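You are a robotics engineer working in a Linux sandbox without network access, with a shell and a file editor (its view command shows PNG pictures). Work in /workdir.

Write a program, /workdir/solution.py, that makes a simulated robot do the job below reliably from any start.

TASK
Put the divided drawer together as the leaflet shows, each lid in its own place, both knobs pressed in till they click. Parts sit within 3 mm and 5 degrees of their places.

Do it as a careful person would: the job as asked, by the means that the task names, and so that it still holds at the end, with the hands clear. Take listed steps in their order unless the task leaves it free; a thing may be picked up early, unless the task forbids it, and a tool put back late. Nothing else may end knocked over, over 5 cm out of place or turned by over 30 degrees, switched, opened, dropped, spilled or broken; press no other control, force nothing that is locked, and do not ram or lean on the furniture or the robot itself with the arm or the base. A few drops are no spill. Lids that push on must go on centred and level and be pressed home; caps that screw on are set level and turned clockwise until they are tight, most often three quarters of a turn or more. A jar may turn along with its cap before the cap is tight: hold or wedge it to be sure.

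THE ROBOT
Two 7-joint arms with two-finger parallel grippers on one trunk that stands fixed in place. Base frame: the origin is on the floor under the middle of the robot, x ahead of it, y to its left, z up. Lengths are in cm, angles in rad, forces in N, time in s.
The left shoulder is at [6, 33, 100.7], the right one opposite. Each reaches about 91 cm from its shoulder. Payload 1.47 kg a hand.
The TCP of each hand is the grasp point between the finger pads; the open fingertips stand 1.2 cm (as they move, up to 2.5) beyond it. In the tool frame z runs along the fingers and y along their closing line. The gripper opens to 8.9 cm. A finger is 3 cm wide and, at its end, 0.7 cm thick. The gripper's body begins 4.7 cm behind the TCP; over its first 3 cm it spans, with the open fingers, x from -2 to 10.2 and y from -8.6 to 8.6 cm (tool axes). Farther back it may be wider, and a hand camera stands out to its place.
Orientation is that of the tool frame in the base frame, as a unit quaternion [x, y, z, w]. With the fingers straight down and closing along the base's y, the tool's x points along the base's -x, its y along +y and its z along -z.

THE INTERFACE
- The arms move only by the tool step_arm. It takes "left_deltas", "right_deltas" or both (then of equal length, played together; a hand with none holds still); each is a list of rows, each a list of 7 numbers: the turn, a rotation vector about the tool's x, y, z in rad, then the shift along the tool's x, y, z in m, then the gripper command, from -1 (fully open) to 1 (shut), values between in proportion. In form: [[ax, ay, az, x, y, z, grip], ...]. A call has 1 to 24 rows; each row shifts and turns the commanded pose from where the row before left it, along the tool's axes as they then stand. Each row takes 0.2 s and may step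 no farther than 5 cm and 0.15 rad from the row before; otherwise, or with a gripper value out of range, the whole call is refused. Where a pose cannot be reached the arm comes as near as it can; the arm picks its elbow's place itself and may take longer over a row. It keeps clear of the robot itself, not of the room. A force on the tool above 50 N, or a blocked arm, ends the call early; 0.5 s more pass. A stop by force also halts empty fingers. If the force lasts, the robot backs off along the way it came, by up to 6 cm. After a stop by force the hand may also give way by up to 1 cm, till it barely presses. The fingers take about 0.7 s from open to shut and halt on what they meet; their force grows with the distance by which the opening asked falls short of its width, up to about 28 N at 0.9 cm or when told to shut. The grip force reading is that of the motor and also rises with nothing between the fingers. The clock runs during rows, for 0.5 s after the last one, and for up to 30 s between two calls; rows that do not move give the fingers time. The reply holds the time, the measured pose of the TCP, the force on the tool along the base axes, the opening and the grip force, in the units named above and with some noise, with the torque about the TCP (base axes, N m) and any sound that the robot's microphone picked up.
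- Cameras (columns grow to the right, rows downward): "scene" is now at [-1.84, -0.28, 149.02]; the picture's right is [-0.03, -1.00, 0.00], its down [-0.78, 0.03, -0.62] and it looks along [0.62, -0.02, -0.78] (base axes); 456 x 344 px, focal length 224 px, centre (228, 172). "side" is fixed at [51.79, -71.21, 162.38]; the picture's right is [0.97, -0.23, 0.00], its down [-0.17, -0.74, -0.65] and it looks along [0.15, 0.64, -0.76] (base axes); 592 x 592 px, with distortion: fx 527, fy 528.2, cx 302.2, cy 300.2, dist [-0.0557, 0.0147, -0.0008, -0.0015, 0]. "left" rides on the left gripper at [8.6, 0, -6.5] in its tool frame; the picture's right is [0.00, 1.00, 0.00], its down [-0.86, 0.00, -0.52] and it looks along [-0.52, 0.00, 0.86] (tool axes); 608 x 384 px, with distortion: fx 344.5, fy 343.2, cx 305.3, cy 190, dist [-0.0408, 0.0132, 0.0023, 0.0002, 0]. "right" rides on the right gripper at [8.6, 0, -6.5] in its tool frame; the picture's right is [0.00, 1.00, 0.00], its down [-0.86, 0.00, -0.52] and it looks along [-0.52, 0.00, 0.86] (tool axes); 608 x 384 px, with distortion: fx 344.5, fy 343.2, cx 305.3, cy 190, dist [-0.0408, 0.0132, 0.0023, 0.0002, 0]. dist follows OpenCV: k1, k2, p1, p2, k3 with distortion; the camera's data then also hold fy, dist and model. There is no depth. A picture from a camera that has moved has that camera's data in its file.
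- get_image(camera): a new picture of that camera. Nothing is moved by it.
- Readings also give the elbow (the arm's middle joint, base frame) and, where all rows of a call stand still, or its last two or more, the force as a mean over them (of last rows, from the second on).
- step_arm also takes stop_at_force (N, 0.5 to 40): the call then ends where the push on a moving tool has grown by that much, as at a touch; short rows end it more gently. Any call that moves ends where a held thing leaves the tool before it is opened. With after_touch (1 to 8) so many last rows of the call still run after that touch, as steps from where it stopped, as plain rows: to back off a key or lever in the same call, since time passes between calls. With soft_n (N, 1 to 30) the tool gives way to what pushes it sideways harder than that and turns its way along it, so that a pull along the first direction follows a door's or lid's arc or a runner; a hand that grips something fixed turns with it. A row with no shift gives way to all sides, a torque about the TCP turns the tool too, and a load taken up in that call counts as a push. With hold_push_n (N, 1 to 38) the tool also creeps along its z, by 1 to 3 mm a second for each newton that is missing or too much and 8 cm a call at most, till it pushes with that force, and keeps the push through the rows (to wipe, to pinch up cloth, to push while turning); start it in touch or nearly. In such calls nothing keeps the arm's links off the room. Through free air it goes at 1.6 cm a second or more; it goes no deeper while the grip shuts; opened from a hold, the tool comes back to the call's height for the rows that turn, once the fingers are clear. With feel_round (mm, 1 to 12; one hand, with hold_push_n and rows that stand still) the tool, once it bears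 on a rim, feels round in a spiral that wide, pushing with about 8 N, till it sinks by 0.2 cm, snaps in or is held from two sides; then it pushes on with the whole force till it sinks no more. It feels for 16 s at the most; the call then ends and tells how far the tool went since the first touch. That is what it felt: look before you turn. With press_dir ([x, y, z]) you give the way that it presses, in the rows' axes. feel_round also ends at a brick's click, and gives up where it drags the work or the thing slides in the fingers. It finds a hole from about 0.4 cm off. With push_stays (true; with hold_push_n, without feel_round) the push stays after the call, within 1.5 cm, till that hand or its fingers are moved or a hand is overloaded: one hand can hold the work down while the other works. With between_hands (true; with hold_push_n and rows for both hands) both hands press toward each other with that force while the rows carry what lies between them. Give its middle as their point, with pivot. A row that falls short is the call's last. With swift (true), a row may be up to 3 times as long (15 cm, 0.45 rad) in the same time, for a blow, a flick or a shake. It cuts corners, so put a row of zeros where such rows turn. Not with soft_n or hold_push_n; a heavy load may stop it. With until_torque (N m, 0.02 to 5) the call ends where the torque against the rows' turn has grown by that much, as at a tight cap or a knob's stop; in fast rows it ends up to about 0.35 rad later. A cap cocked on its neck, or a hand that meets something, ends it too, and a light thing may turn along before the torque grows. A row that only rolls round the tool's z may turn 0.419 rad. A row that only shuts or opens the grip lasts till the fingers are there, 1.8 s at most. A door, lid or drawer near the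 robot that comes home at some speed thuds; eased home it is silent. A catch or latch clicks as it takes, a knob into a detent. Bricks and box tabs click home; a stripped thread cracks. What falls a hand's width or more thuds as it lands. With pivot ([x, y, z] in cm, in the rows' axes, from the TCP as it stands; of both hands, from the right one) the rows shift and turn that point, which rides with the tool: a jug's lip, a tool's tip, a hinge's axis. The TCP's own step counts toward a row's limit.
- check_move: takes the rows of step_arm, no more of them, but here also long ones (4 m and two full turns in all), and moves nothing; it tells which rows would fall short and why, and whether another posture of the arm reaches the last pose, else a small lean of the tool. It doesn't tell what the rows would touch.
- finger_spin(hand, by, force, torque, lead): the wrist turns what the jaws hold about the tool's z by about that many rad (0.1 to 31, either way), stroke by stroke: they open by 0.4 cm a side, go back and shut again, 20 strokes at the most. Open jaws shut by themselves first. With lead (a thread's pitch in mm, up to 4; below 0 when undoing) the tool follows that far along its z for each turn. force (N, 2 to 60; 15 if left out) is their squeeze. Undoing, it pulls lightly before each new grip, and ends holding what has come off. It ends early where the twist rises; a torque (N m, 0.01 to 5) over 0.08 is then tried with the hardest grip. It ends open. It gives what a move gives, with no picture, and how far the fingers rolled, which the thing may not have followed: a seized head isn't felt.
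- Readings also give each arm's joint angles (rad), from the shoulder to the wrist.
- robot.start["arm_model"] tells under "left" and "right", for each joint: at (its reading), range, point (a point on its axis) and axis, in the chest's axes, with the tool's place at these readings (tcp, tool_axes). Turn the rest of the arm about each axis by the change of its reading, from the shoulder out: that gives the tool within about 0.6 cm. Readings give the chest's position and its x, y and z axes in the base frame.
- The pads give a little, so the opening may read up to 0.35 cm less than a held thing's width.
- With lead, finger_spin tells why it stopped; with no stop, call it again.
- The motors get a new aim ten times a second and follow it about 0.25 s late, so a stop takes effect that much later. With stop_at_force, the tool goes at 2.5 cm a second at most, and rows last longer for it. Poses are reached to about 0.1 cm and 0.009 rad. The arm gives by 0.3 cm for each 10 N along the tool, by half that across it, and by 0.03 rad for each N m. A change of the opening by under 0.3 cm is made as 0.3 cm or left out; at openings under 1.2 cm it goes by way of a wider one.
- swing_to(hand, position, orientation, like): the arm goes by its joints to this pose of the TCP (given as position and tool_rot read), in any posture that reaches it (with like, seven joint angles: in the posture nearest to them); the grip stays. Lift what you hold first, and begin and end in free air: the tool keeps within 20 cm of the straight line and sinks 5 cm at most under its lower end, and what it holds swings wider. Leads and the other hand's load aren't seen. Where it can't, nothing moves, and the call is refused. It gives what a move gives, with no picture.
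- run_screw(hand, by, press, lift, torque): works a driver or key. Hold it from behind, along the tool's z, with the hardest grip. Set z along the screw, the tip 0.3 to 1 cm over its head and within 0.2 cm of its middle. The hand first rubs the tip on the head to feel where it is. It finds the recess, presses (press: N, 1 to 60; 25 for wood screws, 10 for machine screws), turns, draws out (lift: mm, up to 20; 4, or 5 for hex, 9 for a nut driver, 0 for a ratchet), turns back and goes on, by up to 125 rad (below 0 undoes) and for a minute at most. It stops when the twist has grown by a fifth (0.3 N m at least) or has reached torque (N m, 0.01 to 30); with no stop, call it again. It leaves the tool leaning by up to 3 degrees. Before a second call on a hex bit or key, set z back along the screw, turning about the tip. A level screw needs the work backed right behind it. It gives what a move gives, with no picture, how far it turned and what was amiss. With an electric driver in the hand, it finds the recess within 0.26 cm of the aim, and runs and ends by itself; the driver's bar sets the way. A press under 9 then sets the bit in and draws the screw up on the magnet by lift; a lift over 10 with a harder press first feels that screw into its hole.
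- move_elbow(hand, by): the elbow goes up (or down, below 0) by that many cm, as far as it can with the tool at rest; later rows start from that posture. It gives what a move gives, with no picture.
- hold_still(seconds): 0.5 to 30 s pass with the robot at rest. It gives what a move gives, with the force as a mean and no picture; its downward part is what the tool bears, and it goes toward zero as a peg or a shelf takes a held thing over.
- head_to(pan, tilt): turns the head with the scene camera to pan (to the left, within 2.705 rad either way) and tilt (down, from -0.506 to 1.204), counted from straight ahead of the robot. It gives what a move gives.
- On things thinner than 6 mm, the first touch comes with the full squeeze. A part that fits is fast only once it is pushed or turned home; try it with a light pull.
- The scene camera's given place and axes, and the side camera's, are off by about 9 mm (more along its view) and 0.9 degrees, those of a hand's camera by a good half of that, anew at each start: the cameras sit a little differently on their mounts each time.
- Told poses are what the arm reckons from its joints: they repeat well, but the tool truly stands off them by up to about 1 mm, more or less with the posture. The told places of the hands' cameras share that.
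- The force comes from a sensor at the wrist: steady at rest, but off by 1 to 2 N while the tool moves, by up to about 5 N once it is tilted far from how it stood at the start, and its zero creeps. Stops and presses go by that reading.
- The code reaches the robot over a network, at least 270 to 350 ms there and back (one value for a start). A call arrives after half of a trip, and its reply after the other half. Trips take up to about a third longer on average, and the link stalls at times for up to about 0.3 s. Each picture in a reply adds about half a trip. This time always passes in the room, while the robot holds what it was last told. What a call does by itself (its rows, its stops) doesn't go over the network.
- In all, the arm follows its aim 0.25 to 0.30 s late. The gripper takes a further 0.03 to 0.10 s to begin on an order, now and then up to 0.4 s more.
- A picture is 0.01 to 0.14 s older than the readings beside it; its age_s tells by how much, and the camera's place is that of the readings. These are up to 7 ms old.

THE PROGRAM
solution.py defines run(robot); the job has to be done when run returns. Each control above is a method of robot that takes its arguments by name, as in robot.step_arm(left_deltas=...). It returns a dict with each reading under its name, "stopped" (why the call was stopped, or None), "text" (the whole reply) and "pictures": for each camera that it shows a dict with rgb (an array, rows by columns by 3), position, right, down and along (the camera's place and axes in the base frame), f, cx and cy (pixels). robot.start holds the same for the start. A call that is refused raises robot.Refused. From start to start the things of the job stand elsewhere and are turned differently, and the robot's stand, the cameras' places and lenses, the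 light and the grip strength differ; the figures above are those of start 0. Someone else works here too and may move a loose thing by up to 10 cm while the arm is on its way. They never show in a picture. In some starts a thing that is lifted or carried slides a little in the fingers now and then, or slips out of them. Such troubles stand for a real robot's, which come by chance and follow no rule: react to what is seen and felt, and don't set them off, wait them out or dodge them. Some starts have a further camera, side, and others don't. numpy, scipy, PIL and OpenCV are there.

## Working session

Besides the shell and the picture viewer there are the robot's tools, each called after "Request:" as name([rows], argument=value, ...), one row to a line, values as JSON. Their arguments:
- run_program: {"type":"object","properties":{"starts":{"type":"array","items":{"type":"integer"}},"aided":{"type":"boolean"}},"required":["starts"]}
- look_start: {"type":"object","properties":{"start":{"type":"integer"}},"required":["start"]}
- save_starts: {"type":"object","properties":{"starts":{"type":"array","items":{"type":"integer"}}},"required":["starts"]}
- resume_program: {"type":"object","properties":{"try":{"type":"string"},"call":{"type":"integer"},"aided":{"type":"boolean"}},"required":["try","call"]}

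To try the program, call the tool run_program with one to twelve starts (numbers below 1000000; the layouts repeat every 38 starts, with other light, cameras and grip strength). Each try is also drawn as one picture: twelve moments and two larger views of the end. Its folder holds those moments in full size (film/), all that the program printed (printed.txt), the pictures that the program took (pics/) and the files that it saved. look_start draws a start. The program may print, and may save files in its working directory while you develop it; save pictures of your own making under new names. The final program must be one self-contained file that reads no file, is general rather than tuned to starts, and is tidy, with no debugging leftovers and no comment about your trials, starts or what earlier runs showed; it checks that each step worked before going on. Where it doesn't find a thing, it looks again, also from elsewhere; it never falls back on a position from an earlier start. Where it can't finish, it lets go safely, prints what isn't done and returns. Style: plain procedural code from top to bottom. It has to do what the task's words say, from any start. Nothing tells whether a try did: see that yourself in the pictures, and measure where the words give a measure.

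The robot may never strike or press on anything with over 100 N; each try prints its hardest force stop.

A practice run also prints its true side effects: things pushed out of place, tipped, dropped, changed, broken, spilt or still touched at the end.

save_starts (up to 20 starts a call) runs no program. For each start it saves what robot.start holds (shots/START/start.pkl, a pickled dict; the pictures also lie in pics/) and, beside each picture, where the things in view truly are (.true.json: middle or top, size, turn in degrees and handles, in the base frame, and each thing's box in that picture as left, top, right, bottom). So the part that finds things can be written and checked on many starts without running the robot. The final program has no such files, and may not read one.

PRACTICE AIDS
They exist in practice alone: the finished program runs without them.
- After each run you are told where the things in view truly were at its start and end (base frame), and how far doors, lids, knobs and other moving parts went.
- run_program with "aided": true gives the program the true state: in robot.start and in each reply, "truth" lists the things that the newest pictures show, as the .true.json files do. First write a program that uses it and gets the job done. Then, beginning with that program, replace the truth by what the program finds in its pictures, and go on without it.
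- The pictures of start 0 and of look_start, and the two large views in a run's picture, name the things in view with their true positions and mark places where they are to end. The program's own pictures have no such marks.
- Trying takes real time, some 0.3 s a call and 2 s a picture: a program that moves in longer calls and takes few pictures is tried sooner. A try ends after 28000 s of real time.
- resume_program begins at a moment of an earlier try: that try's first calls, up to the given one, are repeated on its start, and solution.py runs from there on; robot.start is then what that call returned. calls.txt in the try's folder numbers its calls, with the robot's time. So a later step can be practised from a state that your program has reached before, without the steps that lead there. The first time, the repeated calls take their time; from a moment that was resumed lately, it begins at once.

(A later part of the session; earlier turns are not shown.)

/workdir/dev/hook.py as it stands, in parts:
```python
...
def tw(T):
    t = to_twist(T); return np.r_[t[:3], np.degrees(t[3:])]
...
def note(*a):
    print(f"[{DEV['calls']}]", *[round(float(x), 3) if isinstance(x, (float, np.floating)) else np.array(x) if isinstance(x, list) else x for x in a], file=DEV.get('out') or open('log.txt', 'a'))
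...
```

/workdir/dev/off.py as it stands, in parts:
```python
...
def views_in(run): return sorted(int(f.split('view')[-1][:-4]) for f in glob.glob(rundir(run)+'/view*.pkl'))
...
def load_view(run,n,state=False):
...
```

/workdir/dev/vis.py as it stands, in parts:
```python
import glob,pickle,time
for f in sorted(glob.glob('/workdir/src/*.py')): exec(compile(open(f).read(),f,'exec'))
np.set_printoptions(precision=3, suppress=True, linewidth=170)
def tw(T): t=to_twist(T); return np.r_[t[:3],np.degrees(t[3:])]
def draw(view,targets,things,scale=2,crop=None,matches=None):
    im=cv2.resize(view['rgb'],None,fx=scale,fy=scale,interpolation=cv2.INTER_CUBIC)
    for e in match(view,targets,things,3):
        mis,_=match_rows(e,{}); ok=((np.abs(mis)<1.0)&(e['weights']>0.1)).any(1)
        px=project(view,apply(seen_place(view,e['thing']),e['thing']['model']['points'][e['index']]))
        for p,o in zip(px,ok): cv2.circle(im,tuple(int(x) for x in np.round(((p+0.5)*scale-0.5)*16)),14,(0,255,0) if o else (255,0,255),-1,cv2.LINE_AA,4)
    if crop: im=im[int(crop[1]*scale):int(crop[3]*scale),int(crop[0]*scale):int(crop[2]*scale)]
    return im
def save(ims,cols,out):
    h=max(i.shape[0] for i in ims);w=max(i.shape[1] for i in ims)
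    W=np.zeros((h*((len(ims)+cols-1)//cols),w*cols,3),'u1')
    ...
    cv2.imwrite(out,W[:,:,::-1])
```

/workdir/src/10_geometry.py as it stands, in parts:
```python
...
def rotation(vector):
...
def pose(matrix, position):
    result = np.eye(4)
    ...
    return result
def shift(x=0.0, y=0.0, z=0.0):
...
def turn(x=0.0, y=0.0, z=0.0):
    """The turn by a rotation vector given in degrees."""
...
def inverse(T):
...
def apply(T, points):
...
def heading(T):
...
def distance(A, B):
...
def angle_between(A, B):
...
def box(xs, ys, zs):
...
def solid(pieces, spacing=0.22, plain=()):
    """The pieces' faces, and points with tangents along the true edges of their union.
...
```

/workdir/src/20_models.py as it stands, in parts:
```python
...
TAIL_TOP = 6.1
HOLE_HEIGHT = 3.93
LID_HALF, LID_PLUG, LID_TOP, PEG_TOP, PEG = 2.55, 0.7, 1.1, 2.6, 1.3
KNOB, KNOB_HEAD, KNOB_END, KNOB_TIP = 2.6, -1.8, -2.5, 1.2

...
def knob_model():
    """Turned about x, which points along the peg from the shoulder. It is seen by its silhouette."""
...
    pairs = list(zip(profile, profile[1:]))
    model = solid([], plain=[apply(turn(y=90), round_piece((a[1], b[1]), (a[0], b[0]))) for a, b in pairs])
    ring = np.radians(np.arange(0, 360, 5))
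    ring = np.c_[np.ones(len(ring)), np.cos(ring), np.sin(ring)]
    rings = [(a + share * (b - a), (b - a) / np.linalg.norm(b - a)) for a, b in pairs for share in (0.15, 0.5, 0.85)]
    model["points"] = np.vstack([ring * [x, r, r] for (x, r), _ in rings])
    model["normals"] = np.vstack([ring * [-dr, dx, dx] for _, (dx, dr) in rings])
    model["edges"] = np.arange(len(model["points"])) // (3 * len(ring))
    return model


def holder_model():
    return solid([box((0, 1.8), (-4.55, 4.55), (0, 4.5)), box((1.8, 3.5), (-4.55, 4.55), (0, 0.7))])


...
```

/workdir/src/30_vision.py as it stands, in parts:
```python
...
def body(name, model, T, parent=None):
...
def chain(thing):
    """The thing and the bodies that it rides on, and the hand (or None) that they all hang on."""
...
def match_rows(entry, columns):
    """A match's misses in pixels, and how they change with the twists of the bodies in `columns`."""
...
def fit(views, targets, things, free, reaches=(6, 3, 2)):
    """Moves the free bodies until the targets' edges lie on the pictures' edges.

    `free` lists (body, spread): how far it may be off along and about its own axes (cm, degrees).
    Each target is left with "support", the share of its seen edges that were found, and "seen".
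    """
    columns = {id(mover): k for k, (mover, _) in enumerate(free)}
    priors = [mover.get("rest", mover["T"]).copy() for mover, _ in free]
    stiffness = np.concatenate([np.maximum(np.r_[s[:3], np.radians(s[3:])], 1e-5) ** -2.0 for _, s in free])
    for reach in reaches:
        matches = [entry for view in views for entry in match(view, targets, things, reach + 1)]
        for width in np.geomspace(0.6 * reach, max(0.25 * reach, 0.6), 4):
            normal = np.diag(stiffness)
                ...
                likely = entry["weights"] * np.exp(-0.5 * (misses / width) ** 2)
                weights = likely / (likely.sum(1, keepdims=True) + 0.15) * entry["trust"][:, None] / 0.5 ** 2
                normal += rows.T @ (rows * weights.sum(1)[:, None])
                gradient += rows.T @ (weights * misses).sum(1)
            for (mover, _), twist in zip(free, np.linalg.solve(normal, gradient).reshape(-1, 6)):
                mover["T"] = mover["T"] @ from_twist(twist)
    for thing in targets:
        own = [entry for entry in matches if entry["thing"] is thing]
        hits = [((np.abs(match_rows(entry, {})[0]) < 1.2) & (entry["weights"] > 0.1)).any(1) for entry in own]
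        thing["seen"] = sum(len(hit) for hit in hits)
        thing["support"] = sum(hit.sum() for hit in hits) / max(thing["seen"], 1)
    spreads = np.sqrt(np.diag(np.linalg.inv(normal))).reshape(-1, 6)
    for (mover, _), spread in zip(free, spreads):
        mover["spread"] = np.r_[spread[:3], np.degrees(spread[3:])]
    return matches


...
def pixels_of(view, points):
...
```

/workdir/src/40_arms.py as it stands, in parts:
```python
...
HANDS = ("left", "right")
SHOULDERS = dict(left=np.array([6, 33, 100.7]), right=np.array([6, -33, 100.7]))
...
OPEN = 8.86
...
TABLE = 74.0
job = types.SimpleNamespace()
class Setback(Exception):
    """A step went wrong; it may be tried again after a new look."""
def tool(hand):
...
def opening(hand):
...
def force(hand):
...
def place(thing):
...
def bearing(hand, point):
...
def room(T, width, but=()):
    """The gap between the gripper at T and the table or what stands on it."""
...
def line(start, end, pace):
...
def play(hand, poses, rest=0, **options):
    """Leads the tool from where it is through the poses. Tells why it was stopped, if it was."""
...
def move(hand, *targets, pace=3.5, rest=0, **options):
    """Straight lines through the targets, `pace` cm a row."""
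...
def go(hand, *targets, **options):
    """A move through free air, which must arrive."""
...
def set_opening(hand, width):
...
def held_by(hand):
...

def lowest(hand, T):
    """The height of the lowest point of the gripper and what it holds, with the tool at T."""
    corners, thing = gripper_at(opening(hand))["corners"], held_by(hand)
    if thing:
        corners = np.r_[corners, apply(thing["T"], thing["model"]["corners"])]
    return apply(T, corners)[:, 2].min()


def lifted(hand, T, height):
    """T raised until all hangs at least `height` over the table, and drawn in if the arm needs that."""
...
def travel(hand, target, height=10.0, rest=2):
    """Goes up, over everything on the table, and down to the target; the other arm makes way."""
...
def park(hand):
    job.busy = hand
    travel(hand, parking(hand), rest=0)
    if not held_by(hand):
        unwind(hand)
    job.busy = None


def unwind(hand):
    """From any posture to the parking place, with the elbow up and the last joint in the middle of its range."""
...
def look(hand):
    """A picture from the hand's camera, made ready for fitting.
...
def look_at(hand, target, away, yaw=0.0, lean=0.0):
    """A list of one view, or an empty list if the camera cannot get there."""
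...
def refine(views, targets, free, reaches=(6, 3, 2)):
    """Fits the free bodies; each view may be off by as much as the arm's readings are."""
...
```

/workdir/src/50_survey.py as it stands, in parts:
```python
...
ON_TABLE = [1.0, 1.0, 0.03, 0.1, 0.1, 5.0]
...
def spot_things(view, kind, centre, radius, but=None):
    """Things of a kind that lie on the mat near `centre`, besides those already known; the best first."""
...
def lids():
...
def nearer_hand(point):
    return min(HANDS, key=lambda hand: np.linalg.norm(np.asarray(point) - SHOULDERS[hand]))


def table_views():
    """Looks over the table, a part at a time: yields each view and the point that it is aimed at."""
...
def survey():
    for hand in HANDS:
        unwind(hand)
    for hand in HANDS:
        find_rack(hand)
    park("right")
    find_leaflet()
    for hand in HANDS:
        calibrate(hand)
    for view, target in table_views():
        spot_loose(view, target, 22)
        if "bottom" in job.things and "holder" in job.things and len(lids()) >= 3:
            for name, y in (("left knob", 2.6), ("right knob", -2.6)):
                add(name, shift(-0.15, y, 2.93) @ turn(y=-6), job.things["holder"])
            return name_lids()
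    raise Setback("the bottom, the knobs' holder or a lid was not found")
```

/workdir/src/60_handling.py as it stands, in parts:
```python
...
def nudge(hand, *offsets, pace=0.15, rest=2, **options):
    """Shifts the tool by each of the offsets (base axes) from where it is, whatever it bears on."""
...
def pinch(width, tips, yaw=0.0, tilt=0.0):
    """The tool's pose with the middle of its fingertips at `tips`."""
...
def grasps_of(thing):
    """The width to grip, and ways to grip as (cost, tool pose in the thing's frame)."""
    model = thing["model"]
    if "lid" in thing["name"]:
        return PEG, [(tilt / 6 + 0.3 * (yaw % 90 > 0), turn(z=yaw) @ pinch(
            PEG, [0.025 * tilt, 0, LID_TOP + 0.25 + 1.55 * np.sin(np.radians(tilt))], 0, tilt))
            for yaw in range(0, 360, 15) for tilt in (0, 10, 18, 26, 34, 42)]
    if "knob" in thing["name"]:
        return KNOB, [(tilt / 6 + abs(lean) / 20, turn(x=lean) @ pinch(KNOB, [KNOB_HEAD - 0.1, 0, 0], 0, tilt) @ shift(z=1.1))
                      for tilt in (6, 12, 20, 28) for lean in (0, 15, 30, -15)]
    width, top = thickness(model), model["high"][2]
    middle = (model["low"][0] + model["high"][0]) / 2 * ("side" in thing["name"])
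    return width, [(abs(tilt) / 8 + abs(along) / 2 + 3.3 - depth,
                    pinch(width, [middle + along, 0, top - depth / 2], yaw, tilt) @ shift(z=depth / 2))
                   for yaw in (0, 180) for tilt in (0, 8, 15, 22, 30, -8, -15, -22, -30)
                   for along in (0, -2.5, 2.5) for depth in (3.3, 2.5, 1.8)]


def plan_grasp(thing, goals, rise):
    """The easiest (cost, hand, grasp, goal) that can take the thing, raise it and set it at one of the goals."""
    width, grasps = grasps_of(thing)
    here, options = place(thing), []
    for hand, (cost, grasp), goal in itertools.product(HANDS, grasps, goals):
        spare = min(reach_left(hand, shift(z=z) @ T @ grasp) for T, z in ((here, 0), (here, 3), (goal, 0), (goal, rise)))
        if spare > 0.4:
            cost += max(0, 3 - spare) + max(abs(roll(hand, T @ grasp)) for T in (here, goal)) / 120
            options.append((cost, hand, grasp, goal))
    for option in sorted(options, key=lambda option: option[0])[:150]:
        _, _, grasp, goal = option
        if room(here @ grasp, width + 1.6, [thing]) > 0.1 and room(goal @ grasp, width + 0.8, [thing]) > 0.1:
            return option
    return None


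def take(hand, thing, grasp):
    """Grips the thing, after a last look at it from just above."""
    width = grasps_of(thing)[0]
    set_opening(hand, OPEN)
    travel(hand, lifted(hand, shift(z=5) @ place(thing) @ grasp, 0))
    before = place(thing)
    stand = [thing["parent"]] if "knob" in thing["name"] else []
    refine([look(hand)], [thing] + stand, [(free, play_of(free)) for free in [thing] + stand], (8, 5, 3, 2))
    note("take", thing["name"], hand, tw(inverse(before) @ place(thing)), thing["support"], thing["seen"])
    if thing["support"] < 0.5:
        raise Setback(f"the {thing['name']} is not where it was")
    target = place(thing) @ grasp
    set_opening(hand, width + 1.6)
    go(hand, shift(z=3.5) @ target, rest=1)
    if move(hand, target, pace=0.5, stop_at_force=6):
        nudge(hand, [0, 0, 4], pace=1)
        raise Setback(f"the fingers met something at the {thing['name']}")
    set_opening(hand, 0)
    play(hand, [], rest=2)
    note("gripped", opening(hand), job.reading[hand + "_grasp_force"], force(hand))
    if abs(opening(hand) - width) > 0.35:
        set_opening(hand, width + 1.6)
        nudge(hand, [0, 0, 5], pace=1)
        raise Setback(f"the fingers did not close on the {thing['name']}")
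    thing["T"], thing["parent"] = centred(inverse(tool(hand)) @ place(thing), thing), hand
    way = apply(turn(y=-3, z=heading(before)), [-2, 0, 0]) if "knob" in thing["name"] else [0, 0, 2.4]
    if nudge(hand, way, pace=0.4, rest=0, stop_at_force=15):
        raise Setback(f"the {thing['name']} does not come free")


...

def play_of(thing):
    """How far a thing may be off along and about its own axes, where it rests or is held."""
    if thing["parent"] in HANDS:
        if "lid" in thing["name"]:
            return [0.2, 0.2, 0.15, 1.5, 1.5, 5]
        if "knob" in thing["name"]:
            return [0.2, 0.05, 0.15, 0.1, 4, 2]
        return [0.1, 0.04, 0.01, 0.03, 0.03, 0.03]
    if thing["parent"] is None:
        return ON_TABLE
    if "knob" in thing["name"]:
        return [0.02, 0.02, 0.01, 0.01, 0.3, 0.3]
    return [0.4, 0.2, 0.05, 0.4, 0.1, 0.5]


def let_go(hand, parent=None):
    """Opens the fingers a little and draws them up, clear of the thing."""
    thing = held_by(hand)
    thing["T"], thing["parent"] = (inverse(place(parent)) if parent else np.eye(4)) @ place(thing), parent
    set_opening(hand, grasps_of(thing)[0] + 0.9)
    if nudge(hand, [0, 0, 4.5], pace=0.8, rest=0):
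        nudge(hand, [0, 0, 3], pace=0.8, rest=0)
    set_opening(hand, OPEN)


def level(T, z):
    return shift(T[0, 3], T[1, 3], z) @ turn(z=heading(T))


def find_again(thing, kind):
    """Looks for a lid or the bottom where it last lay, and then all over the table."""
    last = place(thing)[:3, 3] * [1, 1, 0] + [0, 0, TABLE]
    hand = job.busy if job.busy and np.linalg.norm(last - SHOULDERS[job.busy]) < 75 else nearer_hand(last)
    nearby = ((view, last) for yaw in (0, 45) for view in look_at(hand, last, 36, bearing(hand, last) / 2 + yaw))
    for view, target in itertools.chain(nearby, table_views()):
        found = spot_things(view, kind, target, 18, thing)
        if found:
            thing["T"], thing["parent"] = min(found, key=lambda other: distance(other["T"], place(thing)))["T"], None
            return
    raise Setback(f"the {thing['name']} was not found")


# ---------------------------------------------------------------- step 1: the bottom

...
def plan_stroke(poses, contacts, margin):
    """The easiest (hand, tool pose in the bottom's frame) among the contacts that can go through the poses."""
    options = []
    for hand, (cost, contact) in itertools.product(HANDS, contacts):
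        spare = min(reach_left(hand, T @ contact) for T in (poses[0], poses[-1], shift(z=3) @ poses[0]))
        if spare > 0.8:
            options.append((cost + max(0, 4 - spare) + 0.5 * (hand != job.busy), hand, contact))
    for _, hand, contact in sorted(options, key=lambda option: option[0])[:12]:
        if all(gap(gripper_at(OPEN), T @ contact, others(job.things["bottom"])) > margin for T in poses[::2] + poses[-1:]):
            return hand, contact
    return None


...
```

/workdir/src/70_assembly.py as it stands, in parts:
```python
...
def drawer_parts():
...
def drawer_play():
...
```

```bash
cd /workdir
cat > /tmp/a.py <<'E'
exec(open('/workdir/dev/off.py').read())
views=[load_view('019',n,True) for n in (486,489,492,498)]
H=job.things['holder']
def score(h,d,w,f,fh):
    H['model']=solid([box((0,d),(-w,w),(0,h)),box((d,f),(-w,w),(0,fh))]); H['rest']=level(H['T'],74)
    for v in views: v['error']['T']=np.eye(4)
    M=refine(views,[H],[(H,[1,1,0.15,0.1,0.1,2])],(4,3,2))
    tot=0;n=0
    for e in M:
        m,_=match_rows(e,{}); tot+=((e['weights']*np.exp(-.5*(m/.6)**2)).max(1)).sum(); n+=len(m)
    return tot/n
p=np.array([4.5,1.8,4.55,3.5,.7]); best=score(*p); print(best,tw(H['T']))
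for it in range(3):
  for k in range(5):
    for s in (.05,-.05):
        q=p.copy(); q[k]+=s; sc=score(*q)
        if sc>best: best,p=sc,q; print(p,round(best,3),tw(H['T']))
for run,ns in (('022',views_in('022')[:2]),):
  for n in ns:
    v=load_view(run,n,True); refine([v],drawer_parts(),drawer_play()); F=job.things['front']; print(tw(place(F)))
    xs,zs=np.meshgrid(np.linspace(-7,7,700),np.linspace(7.5,-0.5,400))
    P=apply(place(F),np.c_[xs.ravel(),np.full(xs.size,-0.9),zs.ravel()])
    im=cv2.remap(v['rgb'],pixels_of(v,P).reshape(400,700,2).astype('f4'),None,cv2.INTER_CUBIC)
    for z in (0,3.8,7): cv2.line(im,(0,int((7.5-z)*50)),(700,int((7.5-z)*50)),(0,255,0),1)
    for x in (-5.2,5.2): cv2.line(im,(int((x+7)*50),0),(int((x+7)*50),400),(0,255,0),1)
    ims=globals().get('ims',[])+[im]
save(ims,2,'/workdir/v/a.png')
E
python3 /tmp/a.py
```

```text
0.6001373747941487 [ 34.036 -10.521  74.103  -0.063  -0.265   0.001]
[4.45 1.8  4.55 3.5  0.7 ] 0.607 [ 34.034 -10.523  74.143  -0.103  -0.206  -0.008]
[4.45 1.85 4.55 3.5  0.7 ] 0.785 [ 34.013 -10.522  74.134  -0.09   -0.359  -0.001]
[4.45 1.85 4.5  3.5  0.7 ] 0.833 [ 34.02  -10.542  74.267  -0.021  -0.272  -0.001]
[ 29.808  10.804  74.025   0.154  -0.135 -90.87 ]
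[ 29.863  10.807  74.039   0.113  -0.19  -90.908]
```

View /workdir/v/a.png

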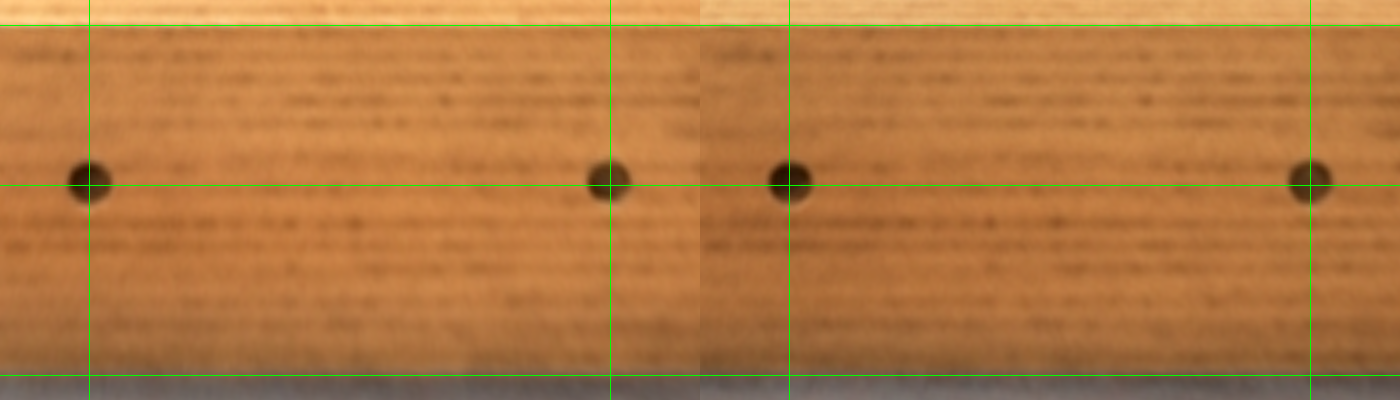

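```bash
cd /workdir; cat > /tmp/a.py <<'E'
exec(open('/workdir/dev/off.py').read())
views=[load_view('019',n,True) for n in (486,489,492,498)]
H=job.things['holder']
def score(h,d,w,f,fh):
    H['model']=solid([box((0,d),(-w,w),(0,h)),box((d,f),(-w,w),(0,fh))]); H['rest']=level(H['T'],74)
    for v in views: v['error']['T']=np.eye(4)
    M=refine(views,[H],[(H,[1,1,0.003,0.01,0.01,2])],(4,3,2))
    tot=0;n=0
    for e in M:
        m,_=match_rows(e,{}); tot+=((e['weights']*np.exp(-.5*(m/.6)**2)).max(1)).sum(); n+=len(m)
    return tot/n
for h in (4.5,4.6,4.7,4.8,4.9,5.0):
    r=max((score(h,d,w,f,fh),d,w,f,fh) for d in (1.8,1.85) for w in (4.45,4.5,4.55) for f,fh in ((3.5,.7),(3.5,1.0),(3.6,.6),(3.55,.8)))
    score(h,*r[1:]); print(h,r,tw(H['T']))
E
python3 /tmp/a.py
```

```text
4.5 (np.float64(0.7165417463005834), 1.85, 4.55, 3.55, 0.8) [ 33.978 -10.507  74.004  -0.001  -0.004  -0.022]
4.6 (np.float64(0.7783103509319267), 1.85, 4.55, 3.55, 0.8) [ 33.986 -10.517  73.999  -0.001  -0.004  -0.004]
4.7 (np.float64(0.7849594097902818), 1.85, 4.5, 3.5, 1.0) [ 34.005 -10.54   74.001  -0.001  -0.008  -0.019]
4.8 (np.float64(0.7496201938650806), 1.85, 4.5, 3.5, 1.0) [ 34.012 -10.549  73.996  -0.001  -0.008   0.009]
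4.9 (np.float64(0.6831187916887054), 1.85, 4.45, 3.5, 1.0) [ 34.021 -10.569  74.      0.001  -0.009   0.027]
5.0 (np.float64(0.6132417109617068), 1.8, 4.45, 3.5, 1.0) [ 34.055 -10.557  73.998  -0.001  -0.001  -0.009]
```

```bash
cd /workdir; python3 - <<'E'
def sub(p,*pairs):
    s=open(p).read()
    for a,b in pairs:
        assert s.count(a)==1,(p,a,s.count(a)); s=s.replace(a,b)
    open(p,'w').write(s)
sub('src/20_models.py',
 ("HOLE_HEIGHT = 3.93","HOLE_HEIGHT = 3.85"),
 ("KNOB, KNOB_HEAD, KNOB_END, KNOB_TIP = 2.6, -1.8, -2.5, 1.2","KNOB, KNOB_END, KNOB_COLLAR, KNOB_TIP = 2.6, -0.7, 1.8, 3.0"),
 ('''points along the peg from the shoulder. It is seen by its silhouette."""
    profile = np.array([(KNOB_END, 0.9), (-2.38, 1.15), (-2.15, 1.3), (-1.43, 1.3), (-0.87, 0.72), (-0.65, 0.68), (0, 0.88),
                        (0.01, 0.39), (1.0, 0.39), (KNOB_TIP, 0.27)])''','''points along the peg from the middle of the head. It is seen by its silhouette."""
    profile = np.array([(KNOB_END, 0.9), (-0.58, 1.15), (-0.35, KNOB / 2), (0.37, KNOB / 2), (0.93, 0.72), (1.15, 0.68),
                        (KNOB_COLLAR, 0.88), (KNOB_COLLAR + 0.01, 0.39), (KNOB_TIP - 0.2, 0.39), (KNOB_TIP, 0.27)])'''),
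 ("[box((0, 1.8), (-4.55, 4.55), (0, 4.5)), box((1.8, 3.5), (-4.55, 4.55), (0, 0.7))]","[box((0, 1.85), (-4.52, 4.52), (0, 4.65)), box((1.85, 3.52), (-4.52, 4.52), (0, 0.9))]"))
sub('src/50_survey.py',("shift(-0.15, y, 2.93)","shift(-1.94, y, 2.74)"))
sub('src/30_vision.py',
 ('''    Each target is left with "support", the share of its seen edges that were found, and "seen".''',
  '''    Each target is left with "seen", the number of its edge points in sight, "support", the share of them
    that were found, and "detail", that share with short edges counting as much as long ones.'''),
 ('''        hits = [((np.abs(match_rows(entry, {})[0]) < 1.2) & (entry["weights"] > 0.1)).any(1) for entry in own]
        thing["seen"] = sum(len(hit) for hit in hits)
        thing["support"] = sum(hit.sum() for hit in hits) / max(thing["seen"], 1)
''','''        thing["seen"], thing["support"], thing["detail"] = 0, 0.0, 0.0
        if own:
            hits = np.concatenate([((np.abs(match_rows(entry, {})[0]) < 1.2) & (entry["weights"] > 0.1)).any(1) for entry in own])
            edges = np.concatenate([thing["model"]["edges"][entry["index"]] for entry in own])
            thing["seen"], thing["support"] = len(hits), hits.mean()
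            thing["detail"] = np.average(hits, weights=1 / np.bincount(edges)[edges])
'''))
sub('src/40_arms.py',
 ('''    if not held_by(hand):
        unwind(hand)
''','''    unwind(hand)
'''),
 ('''def lowest(hand, T):''','''def free_hands():
    return [hand for hand in HANDS if not held_by(hand)]


def lowest(hand, T):'''))
sub('src/50_survey.py',("return min(HANDS, key=lambda hand: np.linalg.norm(np.asarray(point) - SHOULDERS[hand]))",
  "return min(HANDS, key=lambda hand: np.linalg.norm(np.asarray(point) - SHOULDERS[hand]) + 20 * bool(held_by(hand)))"))
s=open('src/60_handling.py').read()
a=s.index("def take(hand"); b=s.index("# ---------------------------------------------------------------- step 1")
s=s[:a]+'''def play_of(thing):
    """How far a thing may be off along and about its own axes, where it rests or is held."""
    held = thing["parent"] in HANDS
    if "knob" in thing["name"]:
        return [0.15, 0.04, 0.02, 0.01, 3, 0.5] if held else [0.03, 0.03, 0.01, 0.01, 0.2, 0.3]
    if "lid" in thing["name"]:
        return [0.2, 0.2, 0.15, 1.5, 1.5, 5] if held else ON_TABLE
    if held:
        return [0.1, 0.04, 0.01, 0.03, 0.03, 0.03]
    return [0.4, 0.2, 0.05, 0.4, 0.1, 0.5]


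def is_board(thing):
    return "lid" not in thing["name"] and "knob" not in thing["name"]


def level(T, z):
    return shift(T[0, 3], T[1, 3], z) @ turn(z=heading(T))


def centred(T, thing):
    """A pose in the tool's frame, as the flat pads square it up."""
    if "lid" not in thing["name"]:
        across = T[:3, 1] * np.sign(T[1, 1])
        axis = np.cross(across, [0, 1, 0]) if is_board(thing) else np.cross(T[:3, 0], T[:3, 0] * [1, 0, 1])
        T = pose(rotation(axis) @ T[:3, :3], T[:3, 3])
    return shift(y=-T[1, 3]) @ T


def fit_in_hand(view, thing, starts):
    """The best (detail, pose in the tool's frame) that a held thing is fitted to from the given poses."""
    tries = [body(thing["name"], thing["model"], T, thing["parent"]) for T in starts]
    for copy in tries:
        fit([view], [copy], [copy], [(copy, [0.3, 0.04, 0.3, 0.03, 3, 0.1] if is_board(thing) else play_of(thing))], (9, 5, 3, 2))
    best = max(tries, key=lambda copy: copy["detail"] * min(copy["seen"], 50))
    return best["detail"], best["T"]


def has_slid(view, thing):
    """Compares a held thing with how it was last seen in the fingers, and follows it if it has slid."""
    quality, last = thing["seen in hand"]
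    found, T = fit_in_hand(view, thing, [last])
    note("  in hand", quality, found, tw(inverse(last) @ T))
    if found < 0.8 * quality:
        slides = [shift(x, 0, z + 1) @ turn(y=pitch) @ shift(z=-1) @ last
                  for x in (-0.8, -0.4, 0, 0.4, 0.8) for z in (0, 0.5, 1.0) for pitch in (-12, -6, 0, 6, 12)]
        better, other = fit_in_hand(view, thing, slides)
        note("  searched", better, tw(inverse(last) @ other))
        if better > found + 0.1:
            found, T = better, other
    if distance(T, last) < 0.2 and angle_between(T, last) < (0.8 if is_board(thing) else 4):
        return False
    note("SLID", thing["name"], tw(inverse(last) @ T))
    thing["T"], thing["seen in hand"] = T @ inverse(last) @ thing["T"], (quality, T)
    return True


def way_out(thing):
    """The shifts that free a thing from what holds it."""
    T = place(thing)
    if "knob" in thing["name"]:
        return [apply(turn(y=-3, z=heading(T)), [-2, 0, 0])]
    if "side" in thing["name"] and thing.get("astray"):
        outward = 1.2 * np.sign(thing["home"][1, 3]) * T[:3, 1]
        return [outward, outward + [0, 0, 2.4]]
    return [[0, 0, 2.4]]


def take(hand, thing, grasp):
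    """Grips the thing, after a last look at it from just above."""
    width, stand = grasps_of(thing)[0], thing["parent"]
    set_opening(hand, OPEN)
    travel(hand, lifted(hand, shift(z=5) @ place(thing) @ grasp, 0))
    before = place(thing)
    free = [(thing, play_of(thing))]
    if stand is job.things["holder"]:
        stand["rest"] = level(stand["T"], TABLE)
        free.append((stand, [1, 1, 0.01, 0.02, 0.02, 2]))
    refine([look(hand)], [mover for mover, _ in free], free, (8, 5, 3, 2))
    note("take", thing["name"], hand, tw(inverse(before) @ place(thing)), thing["support"], thing["detail"], thing["seen"])
    thing["missing"] = True
    if thing["support"] < 0.5:
        raise Setback(f"the {thing['name']} is not where it was")
    target, thing["origin"] = place(thing) @ grasp, (stand, thing["T"])
    set_opening(hand, width + 1.6)
    go(hand, target @ shift(z=-3.5), rest=1)
    if move(hand, target, pace=0.5, stop_at_force=6):
        move(hand, target @ shift(z=-4), pace=1)
        raise Setback(f"the fingers met something at the {thing['name']}")
    set_opening(hand, 0)
    play(hand, [], rest=2)
    note("gripped", opening(hand), job.reading[hand + "_grasp_force"], force(hand))
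    if abs(opening(hand) - width) > 0.35:
        set_opening(hand, width + 1.6)
        move(hand, target @ shift(z=-4), pace=1)
        raise Setback(f"the fingers did not close on the {thing['name']}")
    thing["T"], thing["parent"] = centred(inverse(tool(hand)) @ place(thing), thing), hand
    thing["seen in hand"] = fit_in_hand(look(hand), thing, [thing["T"]]) if is_board(thing) else (0.7, thing["T"])
    note("  first", thing["seen in hand"][0], tw(inverse(thing["T"]) @ thing["seen in hand"][1]))
    way = way_out(thing)
    thing["missing"] = thing["astray"] = False
    thing.pop("rest", None)
    if nudge(hand, *way, pace=0.4, rest=0, stop_at_force=15):
        raise Setback(f"the {thing['name']} does not come free")


def let_go(hand, parent=None):
    """Opens the fingers a little and draws them back, clear of the thing."""
    thing = held_by(hand)
    thing["T"], thing["parent"] = (inverse(place(parent)) if parent else np.eye(4)) @ place(thing), parent
    set_opening(hand, grasps_of(thing)[0] + 0.9)
    back = tool(hand) @ shift(z=-5)
    if move(hand, back, pace=0.8):
        move(hand, back, pace=0.8)
    set_opening(hand, OPEN)


def is_same(found, thing):
    """Whether a lid that was spotted has the wood of this one."""
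    return "lid" not in thing["name"] or min(lids(), key=lambda lid: np.linalg.norm(lid["colour"] - found["colour"])) is thing


def find_again(thing, kind):
    """Looks for a lid or the bottom where it last lay, and then all over the table."""
    last = place(thing)[:3, 3] * [1, 1, 0] + [0, 0, TABLE]
    hand = job.busy if job.busy in free_hands() and np.linalg.norm(last - SHOULDERS[job.busy]) < 75 else nearer_hand(last)
    nearby = ((view, last) for yaw in (0, 45) for view in look_at(hand, last, 36, bearing(hand, last) / 2 + yaw))
    for view, target in itertools.chain(nearby, table_views()):
        found = [other for other in spot_things(view, kind, target, 18, thing) if is_same(other, thing)]
        if found:
            thing["T"], thing["parent"] = min(found, key=lambda other: distance(other["T"], place(thing)))["T"], None
            thing["missing"] = False
            return
    raise Setback(f"the {thing['name']} was not found")


'''+s[b:]
s=s.replace("pinch(KNOB, [KNOB_HEAD - 0.1, 0, 0], 0, tilt)","pinch(KNOB, [-0.1, 0, 0], 0, tilt)")
s=s.replace("for hand, (cost, grasp), goal in itertools.product(HANDS, grasps, goals):","for hand, (cost, grasp), goal in itertools.product(free_hands(), grasps, goals):")
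s=s.replace("for hand, (cost, contact) in itertools.product(HANDS, contacts):","for hand, (cost, contact) in itertools.product(free_hands(), contacts):")
s=s.replace("room(here @ grasp, width + 1.6, [thing]) > 0.1 and room(goal @ grasp, width + 0.8, [thing]) > 0.1","room(here @ grasp, width + 1.6, [thing]) > 0.1 and room(goal @ grasp, width + 0.8, [thing]) > 0.08")
open('src/60_handling.py','w').write(s)
E
```

```text
(no output)
```

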